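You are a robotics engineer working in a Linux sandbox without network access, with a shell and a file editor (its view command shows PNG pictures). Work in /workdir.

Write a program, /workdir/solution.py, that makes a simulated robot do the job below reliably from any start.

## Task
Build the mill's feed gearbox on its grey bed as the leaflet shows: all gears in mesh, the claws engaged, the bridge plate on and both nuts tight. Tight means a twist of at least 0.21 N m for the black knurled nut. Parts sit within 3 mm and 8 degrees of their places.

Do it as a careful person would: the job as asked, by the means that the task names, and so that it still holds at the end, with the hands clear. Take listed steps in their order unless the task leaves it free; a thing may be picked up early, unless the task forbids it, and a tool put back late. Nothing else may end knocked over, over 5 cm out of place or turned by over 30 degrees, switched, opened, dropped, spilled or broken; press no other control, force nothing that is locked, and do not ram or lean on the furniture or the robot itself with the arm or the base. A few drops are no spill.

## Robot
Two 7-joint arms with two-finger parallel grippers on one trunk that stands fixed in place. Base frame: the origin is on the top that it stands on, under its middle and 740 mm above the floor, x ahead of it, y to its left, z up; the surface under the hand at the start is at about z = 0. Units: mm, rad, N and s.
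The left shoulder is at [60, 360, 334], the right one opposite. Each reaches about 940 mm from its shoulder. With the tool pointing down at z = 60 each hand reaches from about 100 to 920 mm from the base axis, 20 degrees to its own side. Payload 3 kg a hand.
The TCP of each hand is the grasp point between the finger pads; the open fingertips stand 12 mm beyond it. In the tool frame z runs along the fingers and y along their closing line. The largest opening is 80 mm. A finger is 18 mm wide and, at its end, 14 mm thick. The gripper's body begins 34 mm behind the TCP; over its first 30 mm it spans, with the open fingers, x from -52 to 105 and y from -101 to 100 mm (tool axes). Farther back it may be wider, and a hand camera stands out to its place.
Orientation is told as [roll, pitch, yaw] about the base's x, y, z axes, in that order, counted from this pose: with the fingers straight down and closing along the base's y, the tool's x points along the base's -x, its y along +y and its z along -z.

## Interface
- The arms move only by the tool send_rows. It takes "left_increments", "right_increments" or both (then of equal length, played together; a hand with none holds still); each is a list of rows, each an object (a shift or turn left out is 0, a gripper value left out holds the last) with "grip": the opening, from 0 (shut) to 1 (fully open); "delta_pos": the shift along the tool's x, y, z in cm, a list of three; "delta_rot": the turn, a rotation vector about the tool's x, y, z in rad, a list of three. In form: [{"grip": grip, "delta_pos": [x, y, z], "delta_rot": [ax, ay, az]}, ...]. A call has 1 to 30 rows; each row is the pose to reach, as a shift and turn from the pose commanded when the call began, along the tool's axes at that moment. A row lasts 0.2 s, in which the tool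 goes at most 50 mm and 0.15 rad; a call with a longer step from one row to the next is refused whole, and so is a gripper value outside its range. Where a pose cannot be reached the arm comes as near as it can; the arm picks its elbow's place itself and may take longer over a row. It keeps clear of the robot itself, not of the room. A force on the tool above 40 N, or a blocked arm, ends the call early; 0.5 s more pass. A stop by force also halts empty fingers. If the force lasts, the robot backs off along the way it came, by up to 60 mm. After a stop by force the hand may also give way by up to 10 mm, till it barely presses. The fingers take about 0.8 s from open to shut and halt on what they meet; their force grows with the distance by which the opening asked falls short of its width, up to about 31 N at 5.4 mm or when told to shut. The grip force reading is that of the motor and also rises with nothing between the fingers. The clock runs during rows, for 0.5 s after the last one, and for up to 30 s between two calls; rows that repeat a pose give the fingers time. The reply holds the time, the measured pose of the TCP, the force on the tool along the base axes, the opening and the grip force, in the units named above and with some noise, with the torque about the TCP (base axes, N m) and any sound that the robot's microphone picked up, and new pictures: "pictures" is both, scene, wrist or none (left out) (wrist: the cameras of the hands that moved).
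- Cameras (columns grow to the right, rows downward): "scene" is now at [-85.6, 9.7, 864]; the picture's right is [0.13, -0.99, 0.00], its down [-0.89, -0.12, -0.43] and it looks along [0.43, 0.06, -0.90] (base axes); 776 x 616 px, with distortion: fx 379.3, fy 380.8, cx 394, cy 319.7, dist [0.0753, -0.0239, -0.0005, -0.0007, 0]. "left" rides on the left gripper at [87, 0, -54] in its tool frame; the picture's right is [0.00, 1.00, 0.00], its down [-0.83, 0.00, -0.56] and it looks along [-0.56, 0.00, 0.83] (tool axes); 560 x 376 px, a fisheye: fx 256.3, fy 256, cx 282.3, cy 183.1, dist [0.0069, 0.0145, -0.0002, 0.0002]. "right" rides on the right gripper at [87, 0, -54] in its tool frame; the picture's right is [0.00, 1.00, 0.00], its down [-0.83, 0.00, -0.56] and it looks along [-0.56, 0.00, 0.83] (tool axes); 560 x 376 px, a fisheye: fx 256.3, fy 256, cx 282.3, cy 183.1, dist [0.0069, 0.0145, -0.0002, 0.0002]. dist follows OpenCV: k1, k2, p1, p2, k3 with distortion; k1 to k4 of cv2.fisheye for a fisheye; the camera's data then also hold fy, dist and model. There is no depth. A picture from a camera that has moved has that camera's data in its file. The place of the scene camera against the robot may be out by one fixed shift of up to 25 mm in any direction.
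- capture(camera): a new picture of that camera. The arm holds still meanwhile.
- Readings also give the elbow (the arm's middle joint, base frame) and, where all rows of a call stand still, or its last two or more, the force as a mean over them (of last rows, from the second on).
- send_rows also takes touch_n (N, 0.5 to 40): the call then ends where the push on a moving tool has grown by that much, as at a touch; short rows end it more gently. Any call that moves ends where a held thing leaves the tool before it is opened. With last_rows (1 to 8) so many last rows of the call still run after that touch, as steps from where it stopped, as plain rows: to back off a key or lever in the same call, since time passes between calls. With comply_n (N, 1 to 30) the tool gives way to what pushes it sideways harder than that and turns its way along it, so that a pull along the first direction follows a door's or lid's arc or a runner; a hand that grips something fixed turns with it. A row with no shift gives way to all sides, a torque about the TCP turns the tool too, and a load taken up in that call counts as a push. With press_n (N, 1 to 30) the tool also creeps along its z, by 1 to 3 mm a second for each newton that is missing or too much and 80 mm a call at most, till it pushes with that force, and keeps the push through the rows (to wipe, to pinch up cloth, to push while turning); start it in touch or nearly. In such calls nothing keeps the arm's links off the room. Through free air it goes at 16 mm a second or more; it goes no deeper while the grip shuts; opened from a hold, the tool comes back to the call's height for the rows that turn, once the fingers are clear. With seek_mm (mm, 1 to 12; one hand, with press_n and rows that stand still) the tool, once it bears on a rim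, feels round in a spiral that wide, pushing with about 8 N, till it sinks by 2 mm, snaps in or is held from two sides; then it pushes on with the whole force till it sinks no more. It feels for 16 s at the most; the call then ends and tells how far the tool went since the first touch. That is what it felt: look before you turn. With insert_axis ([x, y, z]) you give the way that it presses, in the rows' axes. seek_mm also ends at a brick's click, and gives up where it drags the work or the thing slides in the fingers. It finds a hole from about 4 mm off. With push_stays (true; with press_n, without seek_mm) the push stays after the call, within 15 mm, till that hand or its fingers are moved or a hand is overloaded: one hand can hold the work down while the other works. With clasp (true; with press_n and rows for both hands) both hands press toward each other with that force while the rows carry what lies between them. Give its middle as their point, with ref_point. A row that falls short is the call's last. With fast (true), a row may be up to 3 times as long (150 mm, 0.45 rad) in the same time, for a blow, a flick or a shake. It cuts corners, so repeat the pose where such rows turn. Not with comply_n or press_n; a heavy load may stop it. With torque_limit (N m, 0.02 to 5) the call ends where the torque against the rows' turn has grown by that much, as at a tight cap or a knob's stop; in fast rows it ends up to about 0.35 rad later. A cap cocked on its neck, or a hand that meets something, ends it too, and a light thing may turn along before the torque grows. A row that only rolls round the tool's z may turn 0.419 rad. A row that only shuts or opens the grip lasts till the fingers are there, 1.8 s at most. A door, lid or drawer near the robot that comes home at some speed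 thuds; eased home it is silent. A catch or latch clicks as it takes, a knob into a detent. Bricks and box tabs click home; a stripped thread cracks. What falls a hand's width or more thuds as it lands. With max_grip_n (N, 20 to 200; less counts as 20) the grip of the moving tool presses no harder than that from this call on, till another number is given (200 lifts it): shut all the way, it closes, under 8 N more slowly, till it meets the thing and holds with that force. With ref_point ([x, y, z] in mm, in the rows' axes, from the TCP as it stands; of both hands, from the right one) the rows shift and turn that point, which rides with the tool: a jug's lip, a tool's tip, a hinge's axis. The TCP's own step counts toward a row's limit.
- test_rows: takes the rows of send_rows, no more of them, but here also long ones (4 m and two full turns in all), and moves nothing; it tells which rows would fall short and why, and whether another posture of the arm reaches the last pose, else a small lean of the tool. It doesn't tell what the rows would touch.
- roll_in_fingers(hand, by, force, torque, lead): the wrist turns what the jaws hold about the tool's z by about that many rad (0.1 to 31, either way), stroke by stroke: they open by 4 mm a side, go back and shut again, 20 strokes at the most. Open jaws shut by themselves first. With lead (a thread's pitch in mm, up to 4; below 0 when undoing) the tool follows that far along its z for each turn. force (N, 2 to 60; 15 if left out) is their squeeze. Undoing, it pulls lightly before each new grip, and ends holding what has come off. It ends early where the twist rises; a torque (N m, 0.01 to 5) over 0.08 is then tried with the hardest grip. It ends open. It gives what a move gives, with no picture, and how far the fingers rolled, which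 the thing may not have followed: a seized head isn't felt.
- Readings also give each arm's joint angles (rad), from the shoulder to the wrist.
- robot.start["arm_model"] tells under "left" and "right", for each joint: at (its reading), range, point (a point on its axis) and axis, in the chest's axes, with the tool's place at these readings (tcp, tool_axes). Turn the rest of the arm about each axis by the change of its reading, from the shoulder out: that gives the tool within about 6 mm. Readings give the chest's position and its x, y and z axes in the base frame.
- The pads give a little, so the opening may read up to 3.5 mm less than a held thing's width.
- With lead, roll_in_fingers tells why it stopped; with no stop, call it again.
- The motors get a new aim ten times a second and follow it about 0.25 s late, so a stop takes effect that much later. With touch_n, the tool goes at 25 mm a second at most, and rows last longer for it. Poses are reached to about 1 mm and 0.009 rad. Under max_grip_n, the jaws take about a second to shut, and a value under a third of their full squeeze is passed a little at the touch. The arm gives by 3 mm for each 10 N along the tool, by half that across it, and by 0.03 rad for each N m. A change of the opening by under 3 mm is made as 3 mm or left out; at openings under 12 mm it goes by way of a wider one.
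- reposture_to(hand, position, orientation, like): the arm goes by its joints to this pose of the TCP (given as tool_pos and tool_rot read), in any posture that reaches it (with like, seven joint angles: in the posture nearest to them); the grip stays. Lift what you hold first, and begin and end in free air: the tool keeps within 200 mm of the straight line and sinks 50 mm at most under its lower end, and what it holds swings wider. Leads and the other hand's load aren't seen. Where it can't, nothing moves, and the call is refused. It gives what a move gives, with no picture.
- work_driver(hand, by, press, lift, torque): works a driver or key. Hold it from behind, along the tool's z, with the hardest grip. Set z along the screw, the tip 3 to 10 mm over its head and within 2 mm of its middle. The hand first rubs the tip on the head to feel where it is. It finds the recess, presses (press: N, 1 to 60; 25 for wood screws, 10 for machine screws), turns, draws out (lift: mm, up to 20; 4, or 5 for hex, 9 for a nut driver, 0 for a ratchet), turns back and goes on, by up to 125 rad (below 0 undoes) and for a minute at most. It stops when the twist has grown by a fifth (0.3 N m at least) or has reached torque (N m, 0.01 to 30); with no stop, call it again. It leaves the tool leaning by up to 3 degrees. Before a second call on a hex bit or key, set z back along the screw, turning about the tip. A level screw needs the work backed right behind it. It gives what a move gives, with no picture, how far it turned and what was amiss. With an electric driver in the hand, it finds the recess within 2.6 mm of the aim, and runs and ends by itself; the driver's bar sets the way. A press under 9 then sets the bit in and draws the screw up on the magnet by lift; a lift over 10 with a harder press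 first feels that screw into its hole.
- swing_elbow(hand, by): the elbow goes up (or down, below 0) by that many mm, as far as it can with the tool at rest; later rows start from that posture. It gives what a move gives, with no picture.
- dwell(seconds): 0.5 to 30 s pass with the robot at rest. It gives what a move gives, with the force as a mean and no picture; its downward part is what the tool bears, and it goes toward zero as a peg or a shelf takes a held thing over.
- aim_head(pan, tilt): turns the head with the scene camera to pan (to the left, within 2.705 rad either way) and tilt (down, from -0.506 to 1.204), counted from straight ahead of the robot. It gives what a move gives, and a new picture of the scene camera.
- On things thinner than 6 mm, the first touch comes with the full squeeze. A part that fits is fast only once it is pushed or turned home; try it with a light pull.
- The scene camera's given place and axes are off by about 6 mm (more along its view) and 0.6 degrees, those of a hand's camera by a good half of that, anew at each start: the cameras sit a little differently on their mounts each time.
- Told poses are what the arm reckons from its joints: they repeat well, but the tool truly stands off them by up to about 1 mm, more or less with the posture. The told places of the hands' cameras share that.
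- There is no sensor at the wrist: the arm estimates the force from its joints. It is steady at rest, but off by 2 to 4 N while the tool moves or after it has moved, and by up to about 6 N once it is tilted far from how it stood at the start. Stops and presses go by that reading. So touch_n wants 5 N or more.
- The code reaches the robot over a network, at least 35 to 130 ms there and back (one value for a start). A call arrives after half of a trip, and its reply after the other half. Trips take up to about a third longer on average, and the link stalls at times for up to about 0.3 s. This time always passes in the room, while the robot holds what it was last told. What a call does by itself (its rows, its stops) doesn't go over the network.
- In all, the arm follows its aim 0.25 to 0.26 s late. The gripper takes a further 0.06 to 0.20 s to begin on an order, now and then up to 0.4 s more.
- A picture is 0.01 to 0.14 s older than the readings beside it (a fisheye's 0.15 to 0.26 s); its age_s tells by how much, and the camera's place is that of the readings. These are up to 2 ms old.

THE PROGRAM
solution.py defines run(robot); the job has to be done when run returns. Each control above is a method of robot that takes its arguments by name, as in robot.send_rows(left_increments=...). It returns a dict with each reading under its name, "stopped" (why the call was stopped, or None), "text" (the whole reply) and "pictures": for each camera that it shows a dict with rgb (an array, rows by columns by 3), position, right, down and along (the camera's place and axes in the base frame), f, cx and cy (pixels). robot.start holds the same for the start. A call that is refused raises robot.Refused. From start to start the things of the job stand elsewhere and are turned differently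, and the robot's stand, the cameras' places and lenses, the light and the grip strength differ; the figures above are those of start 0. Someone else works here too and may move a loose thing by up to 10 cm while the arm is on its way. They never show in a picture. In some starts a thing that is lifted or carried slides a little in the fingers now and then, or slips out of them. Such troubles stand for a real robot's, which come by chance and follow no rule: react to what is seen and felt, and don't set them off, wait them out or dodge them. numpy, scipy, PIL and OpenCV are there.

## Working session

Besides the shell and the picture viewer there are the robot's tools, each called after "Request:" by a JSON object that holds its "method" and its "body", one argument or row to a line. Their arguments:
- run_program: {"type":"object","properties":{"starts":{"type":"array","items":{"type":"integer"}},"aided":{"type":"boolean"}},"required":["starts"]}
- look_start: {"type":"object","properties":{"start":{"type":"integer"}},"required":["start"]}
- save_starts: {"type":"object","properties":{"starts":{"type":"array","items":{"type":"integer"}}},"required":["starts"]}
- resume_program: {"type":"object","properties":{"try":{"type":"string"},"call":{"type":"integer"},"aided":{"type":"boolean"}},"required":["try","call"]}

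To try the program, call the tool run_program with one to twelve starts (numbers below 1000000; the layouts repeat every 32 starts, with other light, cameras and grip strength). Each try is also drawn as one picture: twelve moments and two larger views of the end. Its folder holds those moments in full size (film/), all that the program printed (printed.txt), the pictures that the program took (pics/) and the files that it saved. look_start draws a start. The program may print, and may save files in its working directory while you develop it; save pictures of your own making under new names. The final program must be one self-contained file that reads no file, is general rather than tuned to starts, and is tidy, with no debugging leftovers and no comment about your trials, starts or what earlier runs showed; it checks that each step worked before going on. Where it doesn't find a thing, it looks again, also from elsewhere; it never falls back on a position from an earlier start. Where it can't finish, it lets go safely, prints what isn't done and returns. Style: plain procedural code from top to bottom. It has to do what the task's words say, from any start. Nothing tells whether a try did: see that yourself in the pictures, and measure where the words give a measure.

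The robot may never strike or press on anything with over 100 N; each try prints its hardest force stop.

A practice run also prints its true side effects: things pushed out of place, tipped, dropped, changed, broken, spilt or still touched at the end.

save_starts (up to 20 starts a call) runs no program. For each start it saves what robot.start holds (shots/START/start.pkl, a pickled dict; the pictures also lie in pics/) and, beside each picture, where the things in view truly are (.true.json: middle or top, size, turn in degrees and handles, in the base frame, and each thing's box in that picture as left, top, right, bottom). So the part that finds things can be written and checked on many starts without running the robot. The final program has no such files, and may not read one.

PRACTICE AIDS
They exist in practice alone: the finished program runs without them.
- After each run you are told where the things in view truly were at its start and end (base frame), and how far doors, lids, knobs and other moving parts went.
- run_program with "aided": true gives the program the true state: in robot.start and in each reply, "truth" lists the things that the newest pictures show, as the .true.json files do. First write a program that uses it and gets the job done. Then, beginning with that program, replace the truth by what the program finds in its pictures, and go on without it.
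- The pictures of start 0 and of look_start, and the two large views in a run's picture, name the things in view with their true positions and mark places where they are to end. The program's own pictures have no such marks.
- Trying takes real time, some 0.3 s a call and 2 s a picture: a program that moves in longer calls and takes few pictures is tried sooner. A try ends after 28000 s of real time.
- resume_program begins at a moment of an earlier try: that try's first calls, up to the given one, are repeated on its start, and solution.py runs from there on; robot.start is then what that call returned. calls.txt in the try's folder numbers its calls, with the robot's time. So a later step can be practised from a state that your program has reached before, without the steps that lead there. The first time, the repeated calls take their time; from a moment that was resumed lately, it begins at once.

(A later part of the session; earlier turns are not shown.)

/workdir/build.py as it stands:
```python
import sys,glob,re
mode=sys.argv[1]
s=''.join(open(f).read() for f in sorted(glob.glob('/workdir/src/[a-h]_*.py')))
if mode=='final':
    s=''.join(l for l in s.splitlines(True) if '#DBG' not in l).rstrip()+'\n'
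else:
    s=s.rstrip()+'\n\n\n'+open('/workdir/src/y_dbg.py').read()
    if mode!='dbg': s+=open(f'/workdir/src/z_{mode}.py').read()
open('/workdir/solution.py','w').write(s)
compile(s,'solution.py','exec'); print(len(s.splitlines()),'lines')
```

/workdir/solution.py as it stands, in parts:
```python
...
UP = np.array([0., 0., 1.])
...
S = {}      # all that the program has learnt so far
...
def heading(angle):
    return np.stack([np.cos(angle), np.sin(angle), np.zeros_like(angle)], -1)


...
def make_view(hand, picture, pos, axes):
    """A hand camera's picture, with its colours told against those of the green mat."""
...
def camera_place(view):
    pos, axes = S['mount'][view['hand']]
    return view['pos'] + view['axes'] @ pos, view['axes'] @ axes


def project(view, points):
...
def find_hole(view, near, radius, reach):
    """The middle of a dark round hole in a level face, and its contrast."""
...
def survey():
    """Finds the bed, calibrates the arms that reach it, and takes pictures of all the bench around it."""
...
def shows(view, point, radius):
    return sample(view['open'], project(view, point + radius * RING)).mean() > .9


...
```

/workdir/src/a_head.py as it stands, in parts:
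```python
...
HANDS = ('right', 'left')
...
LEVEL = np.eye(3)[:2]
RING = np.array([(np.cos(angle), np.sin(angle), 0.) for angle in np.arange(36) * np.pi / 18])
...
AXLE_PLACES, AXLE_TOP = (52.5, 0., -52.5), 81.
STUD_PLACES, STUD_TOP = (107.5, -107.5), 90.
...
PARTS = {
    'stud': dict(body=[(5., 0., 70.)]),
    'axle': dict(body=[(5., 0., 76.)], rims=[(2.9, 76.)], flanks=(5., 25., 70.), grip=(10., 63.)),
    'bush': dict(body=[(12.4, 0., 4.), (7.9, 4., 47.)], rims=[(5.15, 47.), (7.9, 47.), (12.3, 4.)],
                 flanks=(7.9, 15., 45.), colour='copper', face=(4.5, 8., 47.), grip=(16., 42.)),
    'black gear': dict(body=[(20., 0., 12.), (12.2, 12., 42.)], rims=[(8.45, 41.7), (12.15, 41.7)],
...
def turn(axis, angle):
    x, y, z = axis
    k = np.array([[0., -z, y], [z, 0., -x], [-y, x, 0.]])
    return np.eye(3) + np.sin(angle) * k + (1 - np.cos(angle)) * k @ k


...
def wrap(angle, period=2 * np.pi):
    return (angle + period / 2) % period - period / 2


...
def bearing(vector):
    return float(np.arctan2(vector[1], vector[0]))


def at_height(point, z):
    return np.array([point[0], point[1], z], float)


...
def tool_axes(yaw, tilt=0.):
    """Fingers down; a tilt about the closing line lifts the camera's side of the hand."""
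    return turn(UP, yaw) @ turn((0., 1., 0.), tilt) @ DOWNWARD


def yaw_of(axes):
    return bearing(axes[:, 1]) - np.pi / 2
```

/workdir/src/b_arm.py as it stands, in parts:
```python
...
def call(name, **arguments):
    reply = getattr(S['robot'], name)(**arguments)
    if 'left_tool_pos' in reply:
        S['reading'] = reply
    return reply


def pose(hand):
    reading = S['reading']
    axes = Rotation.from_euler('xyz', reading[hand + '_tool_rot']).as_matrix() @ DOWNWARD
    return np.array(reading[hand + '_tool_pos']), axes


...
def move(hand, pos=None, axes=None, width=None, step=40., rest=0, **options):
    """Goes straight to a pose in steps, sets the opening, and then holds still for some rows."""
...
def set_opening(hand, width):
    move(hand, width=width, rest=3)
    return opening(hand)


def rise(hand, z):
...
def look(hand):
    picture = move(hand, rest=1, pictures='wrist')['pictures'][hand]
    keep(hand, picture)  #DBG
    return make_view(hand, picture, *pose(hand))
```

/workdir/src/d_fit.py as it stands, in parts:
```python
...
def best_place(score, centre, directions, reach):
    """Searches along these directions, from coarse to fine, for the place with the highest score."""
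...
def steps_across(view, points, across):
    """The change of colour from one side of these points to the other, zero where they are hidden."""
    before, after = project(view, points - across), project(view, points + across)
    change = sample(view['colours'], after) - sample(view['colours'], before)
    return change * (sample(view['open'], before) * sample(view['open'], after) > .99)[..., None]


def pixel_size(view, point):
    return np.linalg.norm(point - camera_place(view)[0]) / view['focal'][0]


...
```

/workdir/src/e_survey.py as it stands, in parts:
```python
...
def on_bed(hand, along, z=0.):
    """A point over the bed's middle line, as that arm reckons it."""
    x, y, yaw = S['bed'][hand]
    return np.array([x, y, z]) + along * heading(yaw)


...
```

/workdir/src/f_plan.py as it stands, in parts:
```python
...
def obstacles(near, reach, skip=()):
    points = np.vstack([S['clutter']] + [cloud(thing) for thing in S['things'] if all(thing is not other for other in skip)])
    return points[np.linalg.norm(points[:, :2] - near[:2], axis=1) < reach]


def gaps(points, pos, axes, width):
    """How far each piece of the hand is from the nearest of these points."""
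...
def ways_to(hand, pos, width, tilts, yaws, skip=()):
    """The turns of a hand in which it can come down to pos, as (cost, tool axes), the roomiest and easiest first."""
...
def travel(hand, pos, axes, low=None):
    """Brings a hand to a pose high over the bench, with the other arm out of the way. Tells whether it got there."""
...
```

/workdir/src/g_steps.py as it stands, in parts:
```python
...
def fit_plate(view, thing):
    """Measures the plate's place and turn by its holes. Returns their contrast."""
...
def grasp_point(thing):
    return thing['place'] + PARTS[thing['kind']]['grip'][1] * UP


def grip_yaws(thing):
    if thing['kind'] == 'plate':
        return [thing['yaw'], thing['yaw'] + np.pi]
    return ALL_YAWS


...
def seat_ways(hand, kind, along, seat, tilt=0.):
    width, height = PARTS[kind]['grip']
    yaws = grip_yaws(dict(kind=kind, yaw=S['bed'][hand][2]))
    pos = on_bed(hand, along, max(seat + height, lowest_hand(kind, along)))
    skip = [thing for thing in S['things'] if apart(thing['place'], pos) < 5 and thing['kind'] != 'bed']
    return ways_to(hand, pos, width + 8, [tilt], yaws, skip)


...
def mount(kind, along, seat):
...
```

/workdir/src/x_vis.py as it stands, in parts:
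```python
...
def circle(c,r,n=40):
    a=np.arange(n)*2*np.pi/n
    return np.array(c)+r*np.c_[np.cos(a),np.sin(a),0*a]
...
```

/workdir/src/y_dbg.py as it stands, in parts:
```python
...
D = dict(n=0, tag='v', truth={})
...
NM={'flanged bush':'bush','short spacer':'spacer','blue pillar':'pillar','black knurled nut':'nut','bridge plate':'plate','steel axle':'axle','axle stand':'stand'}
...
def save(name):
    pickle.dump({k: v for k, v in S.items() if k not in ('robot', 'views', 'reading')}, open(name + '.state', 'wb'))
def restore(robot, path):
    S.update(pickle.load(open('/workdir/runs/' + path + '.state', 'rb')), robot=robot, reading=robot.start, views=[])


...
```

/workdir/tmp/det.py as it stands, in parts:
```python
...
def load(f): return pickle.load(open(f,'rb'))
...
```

```bash
cd /workdir; python3 - <<'E'
import pickle,cv2,numpy as np
ims=[]
for n in ['v081_held_pilla','v082_set_pilla','v085_held_pilla','v086_set_pilla']:
    d=pickle.load(open(f'runs/019_start33/{n}.pkl','rb')); ims.append(d['pic']['rgb'][...,::-1])
    print(n,d['pose'][0],d['bed'],[(t['name'],t['centre'],t['foot_top_z'],t['tilt']) for t in d['truth'] if 'pill' in t['name'] or 'bed' in t['name']])
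print(d['truth'][0])
m=np.vstack([np.hstack(ims[:2]),np.hstack(ims[2:])]); cv2.imwrite('tmp/m.png',m)
E
```

```text
v081_held_pilla [266.8  65.1 194.9] [266.96163975 -42.18340243   1.57065312] [('blue pillar', [267.0, 64.0, 177.0], [153.0, 201.0], 0), ('blue pillar', [253.0, 154.0, 24.0], [0.0, 48.0], 0)]
v082_set_pilla [267.3  66.  134.7] [266.96163975 -42.18340243   1.57065312] [('blue pillar', [253.0, 96.0, 20.0], [-4.0, 44.0], 118), ('blue pillar', [253.0, 154.0, 24.0], [0.0, 48.0], 0)]
v085_held_pilla [ 267.1 -150.2  194.8] [267.22455342 -42.47725598   1.5675963 ] [('blue pillar', [253.0, 96.0, 20.0], [-4.0, 44.0], 118), ('blue pillar', [267.0, -150.0, 176.0], [152.0, 200.0], 1)]
v086_set_pilla [ 266.6 -150.5  135.4] [267.22455342 -42.47725598   1.5675963 ] [('blue pillar', [253.0, 96.0, 20.0], [-4.0, 44.0], 118), ('blue pillar', [30.0, 136.0, 11.0], [-4.0, 25.0], 90)]
{'name': 'steel axle', 'centre': [267.0, -95.0, 43.0], 'size': [10.0, 10.0, 76.0], 'yaw': 0.0, 'tilt': 0, 'foot_top_z': [5.0, 81.0]}
```

View /workdir/tmp/m.png

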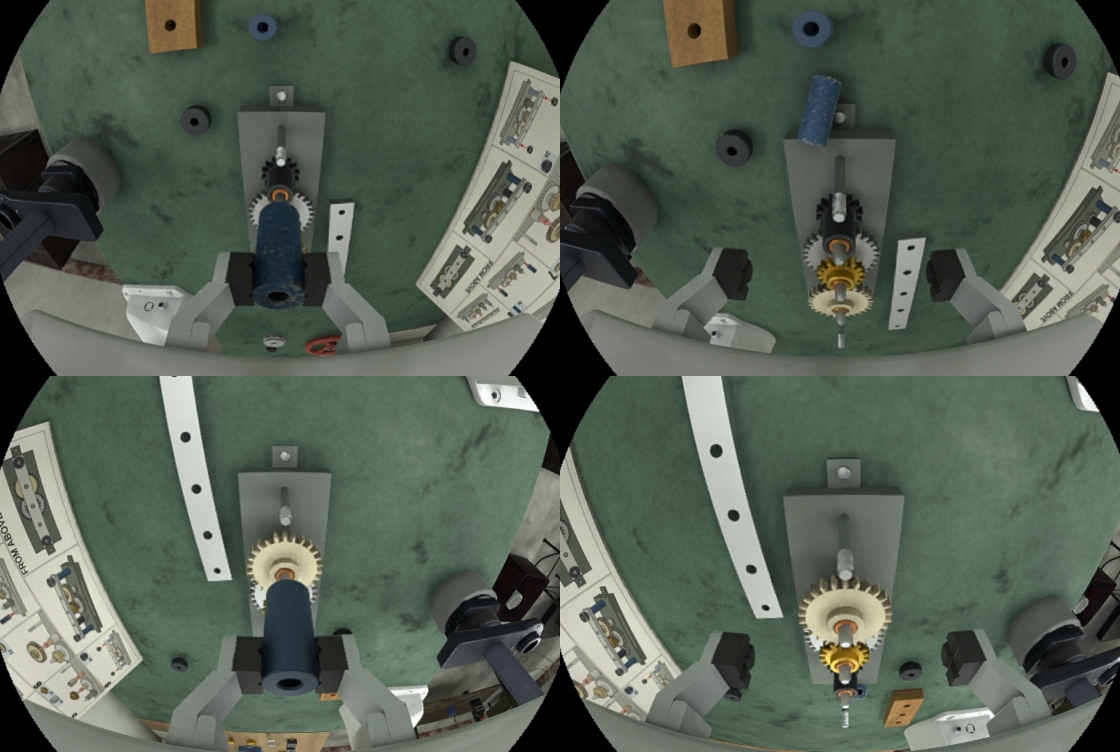

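```bash
cd /workdir; cat > tmp/lv.py <<'E'
import sys,glob,pickle
exec(open('/workdir/solution.py').read())
def lv(f, mount=None):
    d=pickle.load(open(f,'rb')); h=d['hand']
    S.setdefault('mat',{}); S.setdefault('mount',{}); S.setdefault('bed',{})
    S['reading']=d['r']; S['mount'][h]=d['mount'] if mount is None else mount; S['bed'][h]=d['bed']
    v=make_view(h,d['pic'],*d['pose']); v['rgb']=d['pic']['rgb']; v['d']=d
    return v
def crop(v,centre,half=40,k=5,pts=()):
    c=project(v,np.array([centre],float))[0]
    M=np.array([[k,0,k*(half-c[0])],[0,k,k*(half-c[1])]])
    im=cv2.warpAffine(v['rgb'],M,(2*half*k,2*half*k),flags=cv2.INTER_CUBIC)[...,::-1].copy()
    for P in pts:
        for p in project(v,np.array(P,float).reshape(-1,3)):
            q=M@np.r_[p,1]; cv2.circle(im,(int(q[0]*8),int(q[1]*8)),8,(0,0,255),-1,cv2.LINE_AA,3)
    return im
def grid_out(ims,n,f='/workdir/tmp/m.png'):
    ims=list(ims)
    while len(ims)%n: ims.append(ims[0]*0)
    cv2.imwrite(f,np.vstack([np.hstack(ims[i:i+n]) for i in range(0,len(ims),n)]))
E
python3 - <<'E'
exec(open('tmp/lv.py').read())
for run in ['019_start33','019_start34','019_start44','018_start32']:
  try: st=pickle.load(open(f'runs/{run}/survey.state','rb'))
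  except Exception as e: continue
  pl=[t for t in st['things'] if t['kind']=='plate'][0]
  for f in sorted(glob.glob(f'runs/{run}/v*.pkl')):
    d=pickle.load(open(f,'rb')); h=d['hand']
    if h not in st['hands']: continue
    v=lv(f,st['mount'][h])
    top=pl['place']+10*UP; line=heading(pl['yaw'])
    if np.linalg.norm(camera_place(v)[0]-top)>270: continue
    if not all(shows(v,top+a*line,8) for a in (-107,107,0)): continue
    H=[find_hole(v,top+a*line,r,8.) for a,r in ((107.5,4.3),(52.5,5.2),(0,5.2),(-52.5,5.2),(-107.5,4.3))]
    if min(c for _,c in H)<.3: continue
    P=np.array([p for p,_ in H]); u=(P[1]-P[3]); L=np.linalg.norm(u); u/=L
    print(f[5:],((P-P[1:4].mean(0))@u), ((P-P[1:4].mean(0))@np.cross(UP,u)))
E
```

```text
019_start33/v008_v.pkl [ 100.29   52.48    0.05  -52.52 -115.31] [-0.24 -0.06  0.13 -0.06 -0.03]
019_start33/v012_v.pkl [  99.84   52.51   -0.04  -52.48 -114.97] [ 0.13  0.02 -0.03  0.02 -0.14]
019_start33/v019_v.pkl [ 100.32   52.71   -0.03  -52.67 -115.02] [-0.05 -0.    0.   -0.    0.25]
019_start33/v026_v.pkl [ 100.25   52.42    0.16  -52.58 -115.36] [ 0.19  0.02 -0.05  0.02 -0.  ]
019_start34/v026_v.pkl [ 100.49   52.72    0.09  -52.81 -115.61] [ 0.09 -0.04  0.08 -0.04  0.02]
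019_start44/v009_v.pkl [115.4   52.72  -0.07 -52.66 -99.94] [-0.51  0.03 -0.07  0.03  0.24]
019_start44/v010_v.pkl [ 115.75   52.85   -0.13  -52.72 -100.  ] [ 0.35  0.02 -0.03  0.02  0.09]
019_start44/v014_v.pkl [114.44  52.35   0.07 -52.42 -99.91] [ 0.13  0.03 -0.07  0.03 -0.33]
019_start44/v015_v.pkl [114.34  52.35   0.07 -52.42 -99.91] [-0.12  0.   -0.    0.    0.03]
019_start44/v049_high_bush.pkl [115.28  52.49   0.   -52.49 -99.48] [-0.01 -0.02  0.03 -0.02 -0.05]
019_start44/v050_low_bush.pkl [115.34  52.45  -0.13 -52.32 -99.4 ] [ 0.28 -0.    0.   -0.   -0.07]
```

```bash
cd /workdir; python3 - <<'E'
exec(open('tmp/lv.py').read())
ims=[]
for run in ['019_start33','019_start44','019_start53']:
  st=pickle.load(open(f'runs/{run}/survey.state','rb'))
  n=0
  for f in sorted(glob.glob(f'runs/{run}/v*.pkl'))[8:30]:
    d=pickle.load(open(f,'rb')); h=d['hand']
    if h not in st['hands']: continue
    v=lv(f,st['mount'][h]); S['bed']=st['bed']
    cp=camera_place(v)[0]
    if abs(cp[0]-267)<70 or cp[2]>230: continue
    if not all(shows(v,on_bed(h,a,50),8) for a in (-107,107,0)): continue
    pts=[[on_bed(h,a,z) for z in (20,40,60,77.5,90)] for a in (107.5,-107.5)]+[on_bed(h,a,20) for a in AXLE_PLACES]
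    for a in (107,-107):
      ims.append(crop(v,on_bed(h,a,50),45,3,pts)); cv2.putText(ims[-1],f'{run[-2:]} {a}',(5,15),0,.5,(0,255,255))
    n+=1
    if n==2: break
grid_out(ims,4)
E
```

```text
(no output)
```

View /workdir/tmp/m.png

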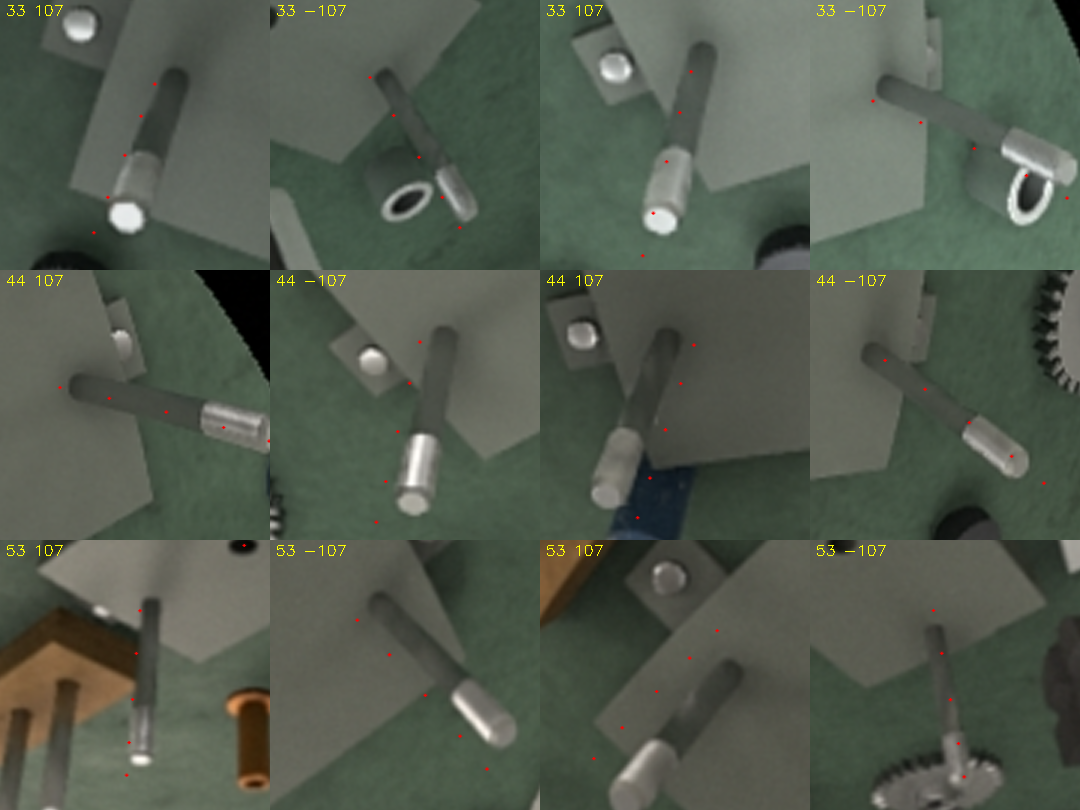

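```bash
cd /workdir; python3 - <<'E'
exec(open('tmp/lv.py').read())
ims=[]
for run in ['019_start33','019_start34','019_start44','019_start53']:
  st=pickle.load(open(f'runs/{run}/survey.state','rb'))
  V=[]
  for f in sorted(glob.glob(f'runs/{run}/v*_v.pkl')):
    d=pickle.load(open(f,'rb')); h=d['hand']
    if h not in st['hands']: continue
    v=lv(f,st['mount'][h]); V.append(v)
  S['bed']=st['bed']
  for a0 in (100,-115):
   for h in st['hands']:
    W=[v for v in V if v['hand']==h and shows(v,on_bed(h,a0,70),8) and np.linalg.norm(camera_place(v)[0]-on_bed(h,a0,70))<260]
    best=None
    for r in (3.6,3.8,4.0,4.2,4.4):
      PARTS['t']=dict(rims=[],flanks=(r,70,83))
      def sc(P):
        tot=0
        for v in W:
          mid=P.mean(0); aside=heading(bearing(mid-camera_place(v)[0])+np.pi/2)
          pts=np.vstack([s*r*aside+np.linspace(69,82,10)[:,None]*UP for s in (1,-1)]); ac=np.vstack([np.tile(s*aside,(10,1)) for s in (1,-1)])
          tot=tot+np.linalg.norm(steps_across(v,P[:,None]+pts,pixel_size(v,mid+75*UP)*ac),axis=-1).mean(1)
        return tot/len(W)
      p,s=best_place(sc,on_bed(h,a0,0),LEVEL,6.)
      if best is None or s>best[0]: best=(s,r,p)
    s,r,p=best; yaw=S['bed'][h][2]
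    zs=np.arange(80,92,.2); best2=None
    for rr in (2.4,2.7,3.,3.3):
      t=[np.mean([np.abs(steps_across(v,(p+z*UP+rr*RING)[None],.6*RING)[...,0].mean()) for v in W]) for z in zs]
      if best2 is None or max(t)>best2[0]: best2=(max(t),rr,zs[np.argmax(t)])
    print(run,h,len(W),'r',r,(p-on_bed(h,0))@turn(UP,yaw),'top',np.array(best2))
E
```

```text
019_start33 left 4 r 3.6 [100.8   0.4   0. ] top [ 0.28  3.   86.4 ]
019_start33 right 5 r 4.0 [100.1   0.1   0. ] top [ 0.36  3.   86.  ]
019_start33 left 5 r 4.0 [-115.2   -0.3    0. ] top [ 0.38  3.   86.4 ]
019_start33 right 5 r 3.6 [-114.7   -0.5    0. ] top [ 0.21  3.   86.2 ]
019_start34 left 4 r 3.6 [100.5   1.1   0. ] top [ 0.19  2.7  86.2 ]
019_start34 right 5 r 3.6 [104.21   6.09   0.  ] top [ 0.08  3.   80.  ]
019_start34 left 5 r 4.0 [-114.7   -0.3    0. ] top [ 0.33  3.   86.8 ]
019_start34 right 5 r 3.6 [-114.8   -0.2    0. ] top [ 0.18  3.   86.2 ]
019_start44 left 2 r 3.8 [100.2   0.3   0. ] top [ 0.28  3.   86.  ]
019_start44 right 2 r 4.2 [100.2  -0.2   0. ] top [ 0.31  3.3  85.6 ]
019_start44 left 3 r 3.6 [-118.8    0.1    0. ] top [ 0.18  3.   90.6 ]
019_start44 right 5 r 3.8 [-113.9   -0.7    0. ] top [ 0.12  3.3  86.6 ]
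019_start53 left 6 r 4.4 [100.2   0.5   0. ] top [ 0.32  3.3  86.  ]
019_start53 left 3 r 4.0 [-115.5    0.3    0. ] top [ 0.28  3.3  85.4 ]
```

```bash
cd /workdir
python3 - <<'E'
import json,glob,numpy as np,pickle
L={}
for s in range(32):
    T={}
    for f in glob.glob(f'shots/{s}/pics/*.true.json'):
        j=json.load(open(f))
        for t in (j if isinstance(j,list) else j.get('things',j)):
            T[(t['name'],tuple(t['centre'][:2]))]=t
    st=pickle.load(open(f'shots/{s}/start.pkl','rb'))
    L[s]=list(T.values())
    out=[]
    for t in T.values():
        c=np.array(t['centre'][:2]); dl=np.linalg.norm(c-(60,360)); dr=np.linalg.norm(c-(60,-360)); dm=np.linalg.norm(c)
        n,f=min(dl,dr),max(dl,dr)
        if n<300 and (n<240 or f>760) or dm<170: out.append(f"{t['name'].split()[-1] if 'gear' not in t['name'] else t['name'][:5]}({c[0]:.0f},{c[1]:.0f}|{n:.0f},{f:.0f},{dm:.0f})")
    print(s,len(T),' '.join(out))
pickle.dump(L,open('tmp/layouts.pkl','wb'))
print(set(t['name'] for l in L.values() for t in l))
E
```

```text
0 16 bush(94,195|168,556,216) brass(216,-275|178,654,350)
1 16 axle(168,245|158,615,297) axle(168,205|189,575,265) axle(167,165|222,536,235) brass(110,-229|140,591,254) spacer(220,-228|207,609,317)
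2 16 bush(85,93|268,454,126) black(206,-276|168,653,344) steel(43,-199|162,559,204) cream(118,24|341,388,120) pillar(231,358|171,738,426)
3 16 bush(340,352|280,765,489) steel(166,33|344,407,169) cream(121,-145|223,509,189) pillar(133,203|173,568,243) nut(344,-432|293,841,552)
4 16 axle(183,246|168,618,307) axle(191,207|201,582,282) axle(198,168|236,546,260) black(231,-307|179,689,384) cream(78,-182|179,542,198) nut(138,-52|318,419,147)
5 16 steel(168,-223|174,593,279) brass(196,-340|137,713,392) cream(316,-363|256,767,481) pillar(89,-22|339,383,92) pillar(143,197|183,563,243)
6 16 axle(213,327|157,704,390) axle(218,287|174,666,360) axle(222,247|198,628,332) black(186,-171|227,546,253) brass(254,-256|220,646,361)
7 16 axle(55,219|141,579,226) bush(120,68|298,432,138) axle(71,182|178,542,195) axle(88,146|216,507,170) steel(236,-311|183,694,390) brass(119,-109|258,473,161) pillar(253,300|202,688,392) nut(245,250|215,637,350) nut(159,-210|180,579,263)
8 16 axle(245,212|237,601,324) black(205,-295|159,671,359) pillar(111,93|272,456,145) nut(95,9|353,371,95) nut(142,-92|280,459,169)
9 16 axle(228,281|186,663,362) bush(110,211|157,573,238) axle(218,242|197,622,326) axle(207,204|214,583,291) brass(128,-217|158,581,252)
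10 16 black(115,-57|308,421,128) pillar(95,53|309,414,109)
11 16 axle(233,348|173,729,419) bush(36,154|207,515,158) axle(231,308|179,690,385) axle(229,268|192,650,353) bush(117,170|198,533,206) brass(140,-157|218,523,210)
12 16 axle(263,579|299,961,636) axle(253,540|264,920,596) axle(243,501|231,880,557) brass(44,106|255,466,115) spacer(184,290|142,662,343) pillar(214,377|155,753,434) pillar(341,460|298,867,573)
13 16 axle(127,25|342,391,129) bush(124,151|219,515,195) axle(128,-15|352,381,129) axle(129,-55|313,421,140) bush(178,178|217,551,252) steel(208,-398|153,772,449)
14 16 axle(293,345|233,743,453) axle(291,305|237,704,422) bush(220,404|166,781,460) cream(224,-196|232,580,298) pillar(132,220|157,584,257) plate(88,60|301,421,107)
15 16 axle(239,295|190,679,380) axle(235,255|204,639,347) bush(135,255|129,620,289) axle(232,215|225,600,316) brass(267,-366|207,755,453) cream(159,-172|212,541,234)
16 16 axle(245,340|186,724,419) axle(245,300|194,685,387) bush(120,185|185,548,221) axle(245,260|210,647,357) black(98,-133|230,494,165) steel(176,-230|174,601,290) pillar(335,383|276,792,509)
17 16 bush(82,132|229,492,155) steel(161,-464|145,830,491) brass(303,-514|288,907,597) cream(250,-362|190,747,440) pillar(129,-12|355,378,130)
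18 16 axle(217,289|172,668,361) bush(240,360|180,742,433) axle(219,249|194,629,332) axle(221,209|221,591,304) pillar(359,362|299,781,510) nut(280,444|235,834,525)
19 16 bush(117,-132|235,495,176) axle(129,-49|319,415,138) black(207,-504|206,876,545) steel(226,-410|173,788,468) brass(167,-205|188,575,264) spacer(236,-323|180,705,400)
20 16 bush(149,250|141,616,291) axle(149,65|308,434,163) brass(193,-336|135,709,387) cream(124,-66|301,431,140)
21 16 bush(127,630|278,992,643) steel(189,290|147,663,346) brass(103,468|116,829,479) nut(209,607|288,978,642)
22 16 axle(190,272|157,645,332) axle(214,240|195,619,322) axle(238,208|234,595,316) brass(154,-62|312,432,166) spacer(209,-272|173,649,343)
23 16 axle(213,269|178,647,343) bush(57,84|276,444,102) axle(235,236|214,621,333) steel(117,-202|168,565,233) cream(124,-52|315,417,134) pillar(99,135|228,497,167) nut(206,385|148,759,437)
24 16 axle(168,249|155,619,300) axle(157,211|178,579,263) axle(146,172|207,539,226) steel(47,-201|160,561,206) brass(228,-269|191,651,353) pillar(152,16|356,387,153) nut(260,385|202,771,465)
25 16 axle(247,237|224,626,342) bush(169,276|138,645,324) bush(136,59|310,426,148) black(336,-366|276,777,497) steel(63,-108|252,468,125)
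26 16 axle(247,435|201,817,500) bush(109,144|221,506,181) axle(238,396|182,777,462) axle(230,357|170,737,425) black(140,-191|187,557,237) nut(165,313|115,681,354)
27 16 axle(136,56|313,423,147) bush(194,-165|237,542,255) axle(144,17|353,386,145) axle(153,-22|351,393,155) bush(214,184|234,565,282) brass(177,-330|121,700,374) spacer(269,-281|223,674,389) nut(181,255|160,627,313)
28 14 black(237,-260|203,645,352) steel(91,-227|137,588,245)
29 16 bush(150,-5|366,376,150) bush(236,265|200,649,355) cream(303,-365|243,765,474) pillar(139,245|140,610,282) nut(142,-194|185,560,240)
30 16 axle(254,228|235,619,341) black(127,-29|338,395,130) nut(293,-452|251,845,539)
31 16 axle(290,416|237,809,507) axle(300,377|241,775,482) bush(108,206|161,568,233) bush(193,266|163,640,329) black(175,181|213,553,252) brass(95,-41|321,403,103)
{'brass gear', 'axle stand', 'steel axle', 'steel gear', 'handwheel leaflet', 'black knurled nut', 'red handwheel', 'bridge plate', 'cream gear', 'flanged bush', 'gearbox leaflet', 'short spacer', 'graduated dial', 'black gear', 'blue pillar', 'brass thumb nut'}
```

```bash
cd /workdir; cat src/z_t2.py; grep -n -B2 -A2 " 690\.\| 689\." runs/019_start33/calls.txt | head -20 | cut -c1-200; tail -2 runs/019_start33/calls.txt | cut -c1-200; python3 - <<'E'
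import pickle
st=pickle.load(open('/workdir/runs/019_start33/step10.state','rb'))
for t in st['things']: print(t['kind'],t['place'].round(1),round(t['yaw'],2),t['loose'])
s=pickle.load(open('/workdir/shots/1/start.pkl','rb'))
print(s.keys()); print(s['arm_model']['right'])
E
```

```text
def run(robot):
    restore(robot,'017_start32/step4')
    h='right'
    S['aim'][h]=pose(h); print(pose(h)[0],opening(h))
    rise(h,195)
    r=S['reading']; print(r['stopped'],pose(h)[0],opening(h),r['t'],[k for k in r if 'left' not in k and 'right' not in k]); print(r['text'][:300])
    r=call('dwell',seconds=1); print([k for k in r if 'left' not in k and 'right' not in k],r.get('sound'))
468-468 686.7 s send_rows
469-469 687.7 s send_rows
470:470 689.5 s send_rows
471:471 690.5 s send_rows
472-472 691.8 s send_rows
473-473 696.1 s reposture_to
555 794.8 s send_rows
556 795.8 s send_rows
bed [267.  -42.2   0. ] 1.57 False
stud [267.   65.3  20. ] 0.0 False
stud [ 266.9 -149.7   20. ] 0.0 False
stand [168.  203.8   0. ] 1.55 True
axle [267.4  10.    5. ] 1.57 False
axle [267.2 -42.5   5. ] 1.57 False
axle [267.1 -95.    5. ] 1.57 False
plate [ 354.  -166.2    0. ] 1.65 True
cream gear [267.1 -95.   46.5] 1.57 False
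steel gear [267.2 -42.5  24. ] 1.57 False
brass gear [267.  -42.2  42. ] 1.57 False
bush [267.  -94.7  20. ] 1.57 False
bush [267.   10.3  20. ] 1.57 False
bush [267.  -42.2  20. ] 1.57 False
pillar [252.  153.8   0. ] 0.0 True
pillar [434.  -52.2   0. ] 0.0 True
spacer [267.  -94.7  24. ] 1.57 False
black gear [267.4  10.   24. ] 1.57 False
nut [452.  153.8   0. ] 0.0 True
nut [180.   63.8   0. ] 0.0 True
dict_keys(['stopped', 'text', 't', 'left_tool_pos', 'left_tool_rot', 'left_wrist_force', 'left_torque', 'left_gripper_width', 'left_grasp_force', 'left_joint angles', 'left_elbow', 'right_tool_pos', 'right_tool_rot', 'right_wrist_force', 'right_torque', 'right_gripper_width', 'right_grasp_force', 'right_joint angles', 'right_elbow', 'chest position', 'chest axes', 'head pan, tilt', 'pictures', 'arm_model'])
{'at': [0.24801, 0.28606, 0.07034, 1.77168, -0.02217, 1.08437, 0.32481], 'range': [[-2.86234, 2.86234], [-1.72788, 1.72788], [-2.86234, 2.86234], [0.10472, 3.03687], [-2.86234, 2.86234], [-0.57596, 3.12414], [-3.64774, 2.07694]], 'point': [[60.0, -360.0, 0.0], [60.0, -360.0, 0.0], [146.4, -338.1, 303.2], [221.5, -313.1, 280.0], [580.3, -193.8, 173.5], [580.3, -193.8, 173.5], [663.7, -165.7, 66.5]], 'axis': [[0.0, 0.0, 1.0], [-0.2454, 0.9694, 0.0], [0.2735, 0.0692, 0.9594], [-0.3102, 0.9505, 0.0198], [0.8376, 0.2831, -0.4672], [-0.3201, 0.9474, 0.0002], [0.0002, 0.0002, -1.0]], 'slides': [False, False, False, False, False, False, False], 'tcp': [663.7, -165.6, -33.5], 'tool_axes': [[-1.0, -0.0009, -0.0002], [-0.0009, 1.0, 0.0002], [0.0002, 0.0002, -1.0]]}
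```

```bash
cd /workdir; sed -i 's/^STUD_PLACES, STUD_TOP = .*/STUD_PLACES, STUD_TOP = (100., -115.), 86./' src/a_head.py
cat > src/z_t3.py <<'E'
def run(robot):
    restore(robot,'019_start33/step10')
    for h in HANDS: S['aim'][h]=pose(h)
    for t,a in zip([t for t in S['things'] if t['kind']=='stud'],STUD_PLACES): t['place']=on_bed('left',a,20)
    for a in STUD_PLACES: mount('pillar',a,20.)
    save('pil')
    print('t',S['reading']['t'])
    pl=[t for t in S['things'] if t['kind']=='plate'][0]
    for h in HANDS:
        print(h,'seat',[(round(c,1),round(yaw_of(a),2)) for c,a in seat_ways(h,'plate',0.,67.5)])
        print(h,'part',[(round(c,1),round(yaw_of(a),2)) for c,a in ways_to(h,grasp_point(pl),44,[0.],grip_yaws(pl),[pl])])
        for y in grip_yaws(pl): print(gaps(obstacles(grasp_point(pl),200,[pl]),grasp_point(pl),tool_axes(y),44))
E
python3 build.py t3
```

```text
1054 lines
```

Request:
{"method": "resume_program", "body": {
  "try": "019_start33",
  "call": 471,
  "aided": true
}}

```text
start 33: the program ran to its end; ended at 775 s after 59 calls; force stops 0; side effects: none; picture: runs/020_start33/film.png
truly, at the start (base frame, mm): steel axle middle [168.0, 245.0, 44.0], turned -91.0 degrees; flanged bush middle [425.0, 330.0, 24.0], turned -86.0 degrees; steel axle middle [168.0, 205.0, 44.0], turned -91.0 degrees; flanged bush middle [184.0, -18.0, 24.0], turned 21.0 degrees; steel axle middle [167.0, 165.0, 44.0], turned -91.0 degrees; flanged bush middle [359.0, 268.0, 24.0], turned -124.0 degrees; black gear middle [455.0, 34.0, 21.0], turned -45.0 degrees; steel gear middle [404.0, -373.0, 12.0], turned 1.0 degrees; brass gear middle [110.0, -229.0, 12.0], turned -170.0 degrees; short spacer middle [220.0, -228.0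, 12.0], turned -126.0 degrees; cream gear middle [473.0, -262.0, 9.0], turned -100.0 degrees; blue pillar middle [434.0, -51.0, 24.0], turned 43.0 degrees; blue pillar middle [253.0, 154.0, 24.0], turned 173.0 degrees; bridge plate middle [354.0, -166.0, 5.0], turned -85.0 degrees; black knurled nut middle [179.0, 65.0, 9.0], turned 70.0 degrees; black knurled nut middle [453.0, 154.0, 9.0], turned -61.0 degrees
truly, at the end (base frame, mm): steel axle middle [267.0, -95.0, 43.0], turned 0.0 degrees; flanged bush middle [267.0, 10.0, 44.0], turned -138.0 degrees; steel axle middle [267.0, -43.0, 43.0], turned -78.0 degrees; flanged bush middle [267.0, -95.0, 44.0], turned -74.0 degrees; steel axle middle [267.0, 10.0, 43.0], turned -90.0 degrees; flanged bush middle [267.0, -43.0, 44.0], turned -166.0 degrees; black gear middle [266.0, 11.0, 45.0], turned 9.0 degrees; steel gear middle [268.0, -43.0, 36.0], turned 16.0 degrees; brass gear middle [267.0, -43.0, 54.0], turned 121.0 degrees; cream gear middle [267.0, -95.0, 56.0], turned -41.0 degrees; blue pillar middle [267.0, 57.0, 44.0], turned 14.0 degrees; blue pillar middle [297.0, 116.0, 24.0], turned -172.0 degrees; bridge plate middle [354.0, -166.0, 5.0], turned -85.0 degrees; black knurled nut middle [179.0, 65.0, 9.0], turned 70.0 degrees; black knurled nut middle [453.0, 154.0, 9.0], turned -61.0 degrees; axle stand middle [168.0, 203.0, 10.0], turned -90.0 degrees
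pillar 100.0 left 0.0 [434.   -52.18] cost 0.5 22 t 690.5
   fit pillar [434.1  -50.38   0.  ] moved [0.1 1.8 0. ] score 0.86 truth 0.6
   grip pillar left width 19.8 [ 0.3  -0.32 -0.2 ]
   down [ 0.14  0.28 22.9 ] stopped in row 6 ( [-0.2, 2.1, 2.8]
   down [-0.27  0.22 22.8 ] stopped in row 4 ( [-0.9, 2.1, 0.8]
   down [ 0.03  0.04 22.7 ] stopped in row 4 ( [-1.7, 1.9, 1.8]
   down [ 0.11  0.41 22.8 ] stopped in row 4 ( [-0.2, 1.8, 0.8]
   down [-0.05  0.21 22.6 ] stopped in row 4 ( [1.2, 4.0, 2.9]
   down [-0.08  0.45 22.9 ] stopped in row 4 ( [0.8, 5.4, 2.8]
   down [-0.19 -0.01 22.9 ] stopped in row 4 ( [0.7, 6.1, 3.2]
   down [-0.07  0.02 22.5 ] stopped in row 4 ( [0.7, 6.3, 3.1]
   truth [([267.0, 57.0, 44.0], [20.0, 68.0], 0)]
pillar -115.0 right 0.0 [252.   153.82] cost 2.0 14 t 748.9
   fit pillar [253.1  153.32   0.  ] moved [ 1.1 -0.5  0. ] score 0.87 truth 0.7
   grip pillar right width 20.4 [-0.2  -0.02  0.  ]
DROPPED pillar [307.5 103.6 227. ] 771.8 stopped (right hand): the held thing left the tool; the commanded pose is now the measured one
    [([267.0, 57.0, 44.0], 0), ([297.0, 116.0, 24.0], 0)]
t 774.8
right seat [(np.float64(0.8), 1.57), (np.float64(2.8), -1.57)]
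right part []
[  7.     3.5   18.76 -18.08  10.53  35.5   23.5 ]
[  7.     3.5   18.76 -18.08  37.5   21.83  23.5 ]
left seat [(np.float64(0.8), -1.57), (np.float64(2.6), 1.57)]
left part []
[  7.     3.5   18.76 -18.08  10.53  35.5   23.5 ]
[  7.     3.5   18.76 -18.08  37.5   21.83  23.5 ]
```

```bash
cd /workdir; cat tmp/beds.py | head -30; python3 - <<'E'
import pickle,numpy as np
L=pickle.load(open('tmp/layouts.pkl','rb'))
for s in range(32):
    p=[t for t in L[s] if t['name']=='bridge plate']; lf=[t for t in L[s] if t['name']=='gearbox leaflet']
    print(s,[(t['centre'][:2],t['yaw']) for t in p],[(t['centre'],t['size']) for t in lf])
print([t for t in L[0] if 'hand' in t['name'] or 'leaf' in t['name'] or 'plate' in t['name']])
E
```

```text
import sys; sys.path.insert(0,'tmp')
exec(open('tmp/det.py').read().split("if __name__")[0])
B={}
for s in ALL:
    vs,T=getviews(s)
    g=floor_grid((280,150),120,600,4.)
    sc,yw=long_scores(vs,'bed',BED_SIZE,20,g,np.pi/2+np.arange(-.3,.31,.05))
    p=peaks(sc,g,1,150);B[s]=(int(p[0][1][0]),int(p[0][1][1]))
print(B)
0 [([503.0, -209.0], 91.0)] []
1 [([354.0, -166.0], -85.0)] []
2 [([419.0, -54.0], -73.0)] []
3 [([397.0, -26.0], -85.0)] []
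4 [([340.0, -57.0], -92.0)] []
5 [([341.0, -51.0], -89.0)] []
6 [([383.0, 108.0], -88.0)] [([631.0, 47.0, 133.0], [420.0, 193.0, 265.0])]
7 [([336.0, 31.0], -92.0)] []
8 [([429.0, -13.0], -101.0)] []
9 [([460.0, 0.0], -107.0)] []
10 [([402.0, -21.0], -87.0)] []
11 [([375.0, 117.0], -98.0)] []
12 [([392.0, 287.0], 91.0)] [([607.0, 188.0, 133.0], [420.0, 193.0, 265.0])]
13 [([398.0, -59.0], -89.0)] []
14 [([88.0, 60.0], -91.0)] []
15 [([470.0, 251.0], 0.0)] []
16 [([389.0, 11.0], -82.0)] []
17 [([354.0, -166.0], -91.0)] []
18 [([348.0, 97.0], 95.0)] [([633.0, 66.0, 133.0], [420.0, 193.0, 265.0])]
19 [([365.0, -147.0], 92.0)] [([640.0, -24.0, 133.0], [420.0, 193.0, 265.0])]
20 [([349.0, -109.0], -95.0)] []
21 [([362.0, 540.0], -103.0)] []
22 [([362.0, -100.0], -94.0)] []
23 [([357.0, 26.0], -85.0)] []
24 [([399.0, 1.0], -83.0)] []
25 [([349.0, 41.0], -74.0)] []
26 [([387.0, 62.0], -102.0)] []
27 [([362.0, -102.0], 92.0)] []
28 [([335.0, -81.0], -91.0)] [([618.0, -9.0, 133.0], [420.0, 193.0, 265.0])]
29 [([446.0, 21.0], 85.0)] []
30 [([433.0, -15.0], -118.0)] [([635.0, -41.0, 133.0], [420.0, 193.0, 265.0])]
31 [([386.0, 145.0], -91.0)] []
[{'name': 'bridge plate', 'centre': [503.0, -209.0, 5.0], 'size': [244.0, 30.0, 10.0], 'yaw': 91.0, 'tilt': 0, 'foot_top_z': [0.0, 10.0], 'box': [-3, 53, 70, 97]}]
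```

```bash
cd /workdir; head -8 runs/019_start33/printed.txt | cut -c1-200; T=$(grep -m1 '^axle' runs/019_start33/printed.txt | awk '{print $NF}'); grep " $T s" runs/019_start33/calls.txt; grep -h "test_rows" runs/0*/printed.txt | grep -m2 "another" ; grep -h -m3 "another post" runs/0*/printed.txt | head -3 | cut -c1-500
```

```text
bed 0.723342776298523 [264. -45.   0.] 1.5707963267948966
mount left 22 [ 1.73  1.84 -2.88] [-10.1    0.68  -3.2 ] [266.96 -42.18] 1.5707 px [0.15 0.29 0.57]
mount right 24 [-3.43 -2.59  4.74] [-2.2  1.3  6. ] [267.22 -42.48] 1.5676 px [0.15 0.36 0.71]
axle 52.5 right 0.0 [167.17 163.83] cost 3.4 24 t 116.3
   fit axle [167.87 164.63   6.  ] moved [0.7 0.8 0. ] score 0.87 truth 0.9
   grip axle right width 9.4 [ 0.13  0.07 -0.1 ]
   down [ 0.02 -0.1   5.  ]  [-0.9, -0.6, 4.9]
   truth [([267.0, 10.0, 43.0], [5.0, 81.0], 0)]
77 116.3 s send_rows
   test_rows [ 216.   -274.57   30.5 ] rt: row 1 (row 1: joint 5 at its end (1 is at the shoulder); short by 59.0 mm and 0.07 rad; another postu
   test_rows [ 216.   -274.57   30.5 ] rt: row 1 (row 1: joint 5 at its end (1 is at the shoulder); short by 59.0 mm and 0.07 rad; another postu
270 3.1 {'right hand would fall short': 'row 1 (row 1: joint 3, 7 at its end (1 is at the shoulder); short by 20.0 mm and 0.157 rad; another posture of the arm reaches the last pose)'} right hand would fall short: row 1 (row 1: joint 3, 7 at its end (1 is at the shoulder); short by 20.0 mm and 0.157 rad; another posture of the arm reaches the last pose) 0.4
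240 3.1 {'right hand would fall short': 'row 1 (row 1: joint 4, 7 at its end (1 is at the shoulder); short by 30.0 mm and 0.262 rad; another posture of the arm reaches the last pose)'} right hand would fall short: row 1 (row 1: joint 4, 7 at its end (1 is at the shoulder); short by 30.0 mm and 0.262 rad; another posture of the arm reaches the last pose) 0.36
210 0 {'right hand would fall short': "row 1 (row 1: the arm would meet the robot's body; short by 98.0 mm and 0.0 rad; another posture of the arm reaches the last pose)"} right hand would fall short: row 1 (row 1: the arm would meet the robot's body; short by 98.0 mm and 0.0 rad; another posture of the arm reaches the last pose) 0.24
```

```bash
cd /workdir; cat > src/z_t3.py <<'E'
def T(name): return [(t['centre'],t['foot_top_z'],t['tilt'],t['yaw']) for t in S['reading'].get('truth') or [] if NM.get(t['name'],t['name'])==name]
def plate_holes(view,pl):
    fit_plate(view,pl)
    top=pl['place']+10*UP; line=heading(pl['yaw'])
    c=[find_hole(view,top+a*line,4.3,1.)[1] for a in (100,-115,-100,115)]
    print('ends',np.array(c),pl['place'],pl['yaw'])
    if c[2]+c[3]>c[0]+c[1]: pl['yaw']+=np.pi
def run(robot):
    restore(robot,'019_start33/survey')
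    for h in HANDS: S['aim'][h]=pose(h)
    for t,a in zip([t for t in S['things'] if t['kind']=='stud'],STUD_PLACES): t['place']=on_bed('left',a,20)
    pl=[t for t in S['things'] if t['kind']=='plate'][0]
    h='right'
    ax=tool_axes(pl['yaw']-np.pi)
    print(travel(h,at_height(pl['place'],195),ax,13))
    D['tag']='plate'; plate_holes(look(h),pl)
    ax=turn(UP,wrap(pl['yaw']-yaw_of(ax),np.pi))@ax
    g=pl['place']+heading(pl['yaw'])*np.sign(heading(pl['yaw'])[1])*-50
    move(h,at_height(g,100),ax,44,rest=3); move(h,at_height(g,40))
    print(move(h,at_height(g,13.5),step=4,touch_n=9)['stopped'],set_opening(h,0))
    f0=call('dwell',seconds=1)
    move(h,at_height(g,50)); f1=call('dwell',seconds=1); look(h); print(T('plate'),f0[h+'_wrist_force'],f1[h+'_wrist_force'],f0[h+'_torque'],f1[h+'_torque'])
    move(h,at_height(g,50)+(33,0,0)); call('dwell',seconds=5); look(h); print(T('plate'))
    move(h,at_height(g,20)+(33,0,0)); move(h,at_height(g,12)+(33,0,0),step=1,touch_n=8); set_opening(h,44); rise(h,135); set_opening(h,80)
    pl['place']=pl['place']+(33,0,0)
    for a in STUD_PLACES: mount('pillar',a,20.)
    save('pil'); print('t',S['reading']['t'])
E
python3 build.py t3
```

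```text
1069 lines
```

Request:
{"method": "resume_program", "body": {
  "try": "019_start33",
  "call": 77,
  "aided": true
}}

```text
start 33: the program ran to its end; ended at 220 s after 63 calls; force stops 0; side effects: none; picture: runs/021_start33/film.png
truly, at the start (base frame, mm): steel axle middle [168.0, 245.0, 44.0], turned -91.0 degrees; flanged bush middle [425.0, 330.0, 24.0], turned -86.0 degrees; steel axle middle [168.0, 205.0, 44.0], turned -91.0 degrees; flanged bush middle [184.0, -18.0, 24.0], turned 21.0 degrees; steel axle middle [167.0, 165.0, 44.0], turned -91.0 degrees; flanged bush middle [359.0, 268.0, 24.0], turned -124.0 degrees; black gear middle [455.0, 34.0, 21.0], turned -45.0 degrees; steel gear middle [404.0, -373.0, 12.0], turned 1.0 degrees; brass gear middle [110.0, -229.0, 12.0], turned -170.0 degrees; short spacer middle [220.0, -228.0, 12.0], turned -126.0 degrees; cream gear middle [473.0, -262.0, 9.0], turned -100.0 degrees; blue pillar middle [434.0, -51.0, 24.0], turned 43.0 degrees; blue pillar middle [253.0, 154.0, 24.0], turned 173.0 degrees; bridge plate middle [354.0, -166.0, 5.0], turned -85.0 degrees; black knurled nut middle [179.0, 65.0, 9.0], turned 70.0 degrees; black knurled nut middle [453.0, 154.0, 9.0], turned -61.0 degrees
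truly, at the end (base frame, mm): steel axle middle [168.0, 245.0, 44.0], turned -91.0 degrees; flanged bush middle [425.0, 330.0, 24.0], turned -86.0 degrees; steel axle middle [168.0, 205.0, 44.0], turned -91.0 degrees; flanged bush middle [184.0, -18.0, 24.0], turned 21.0 degrees; steel axle middle [167.0, 165.0, 44.0], turned -91.0 degrees; flanged bush middle [359.0, 268.0, 24.0], turned -124.0 degrees; black gear middle [455.0, 34.0, 21.0], turned -45.0 degrees; steel gear middle [404.0, -373.0, 12.0], turned 1.0 degrees; brass gear middle [110.0, -229.0, 12.0], turned -170.0 degrees; short spacer middle [220.0, -228.0, 12.0], turned -126.0 degrees; cream gear middle [473.0, -262.0, 9.0], turned -100.0 degrees; blue pillar middle [267.0, 58.0, 44.0], turned 73.0 degrees; blue pillar middle [267.0, -158.0, 44.0], turned 30.0 degrees; bridge plate middle [387.0, -166.0, 5.0], turned -85.0 degrees; black knurled nut middle [179.0, 65.0, 9.0], turned 70.0 degrees; black knurled nut middle [453.0, 154.0, 9.0], turned -61.0 degrees
True
   plate holes [ 349.25 -105.75   10.    353.7  -158.18   10.    358.45 -210.22   10.  ] [1.08, 0.96, 0.87]
ends [0.64 0.8  0.   0.  ] [ 353.8  -158.05    0.  ] 1.6587056704142142
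None 29.8
[([354.0, -166.0, 42.0], [37.0, 48.0], 0, -85.0)] [0.6, -0.1, -0.6] [1.2, 1.3, -2.4] [-0.13, 0.11, -0.11] [-0.1, 0.34, -0.22]
[([388.0, -166.0, 42.0], [36.0, 47.0], 0, -85.0)]
pillar 100.0 right 0.0 [434.   -52.18] cost 0.1 24 t 148.8
   fit pillar [434.1  -51.78   0.  ] moved [0.1 0.4 0. ] score 0.88 truth 0.8
   grip pillar right width 20.6 [ 0.4   0.48 -0.3 ]
   down [-0.18 -0.2  20.2 ]  [0.4, 0.0, 4.1]
   truth [([267.0, 58.0, 44.0], [20.0, 68.0], 0)]
pillar -115.0 right 0.0 [252.   153.82] cost 1.6 24 t 181.2
   fit pillar [253.5  153.42   0.  ] moved [ 1.5 -0.4  0. ] score 0.89 truth 0.8
   grip pillar right width 20.4 [0.   0.08 0.  ]
   test_rows [ 266.86 -157.48   62.  ] rt: row 1 (row 1: joint 4 at its end (1 is at the shoulder); short by 8.0 mm and 0.0 rad; another posture
   down [-0.46 -0.26 20.6 ] stopped in row 7 ( [-2.0, 0.1, 0.9]
   truth [([267.0, -158.0, 44.0], [20.0, 68.0], 0)]
t 219.6
```

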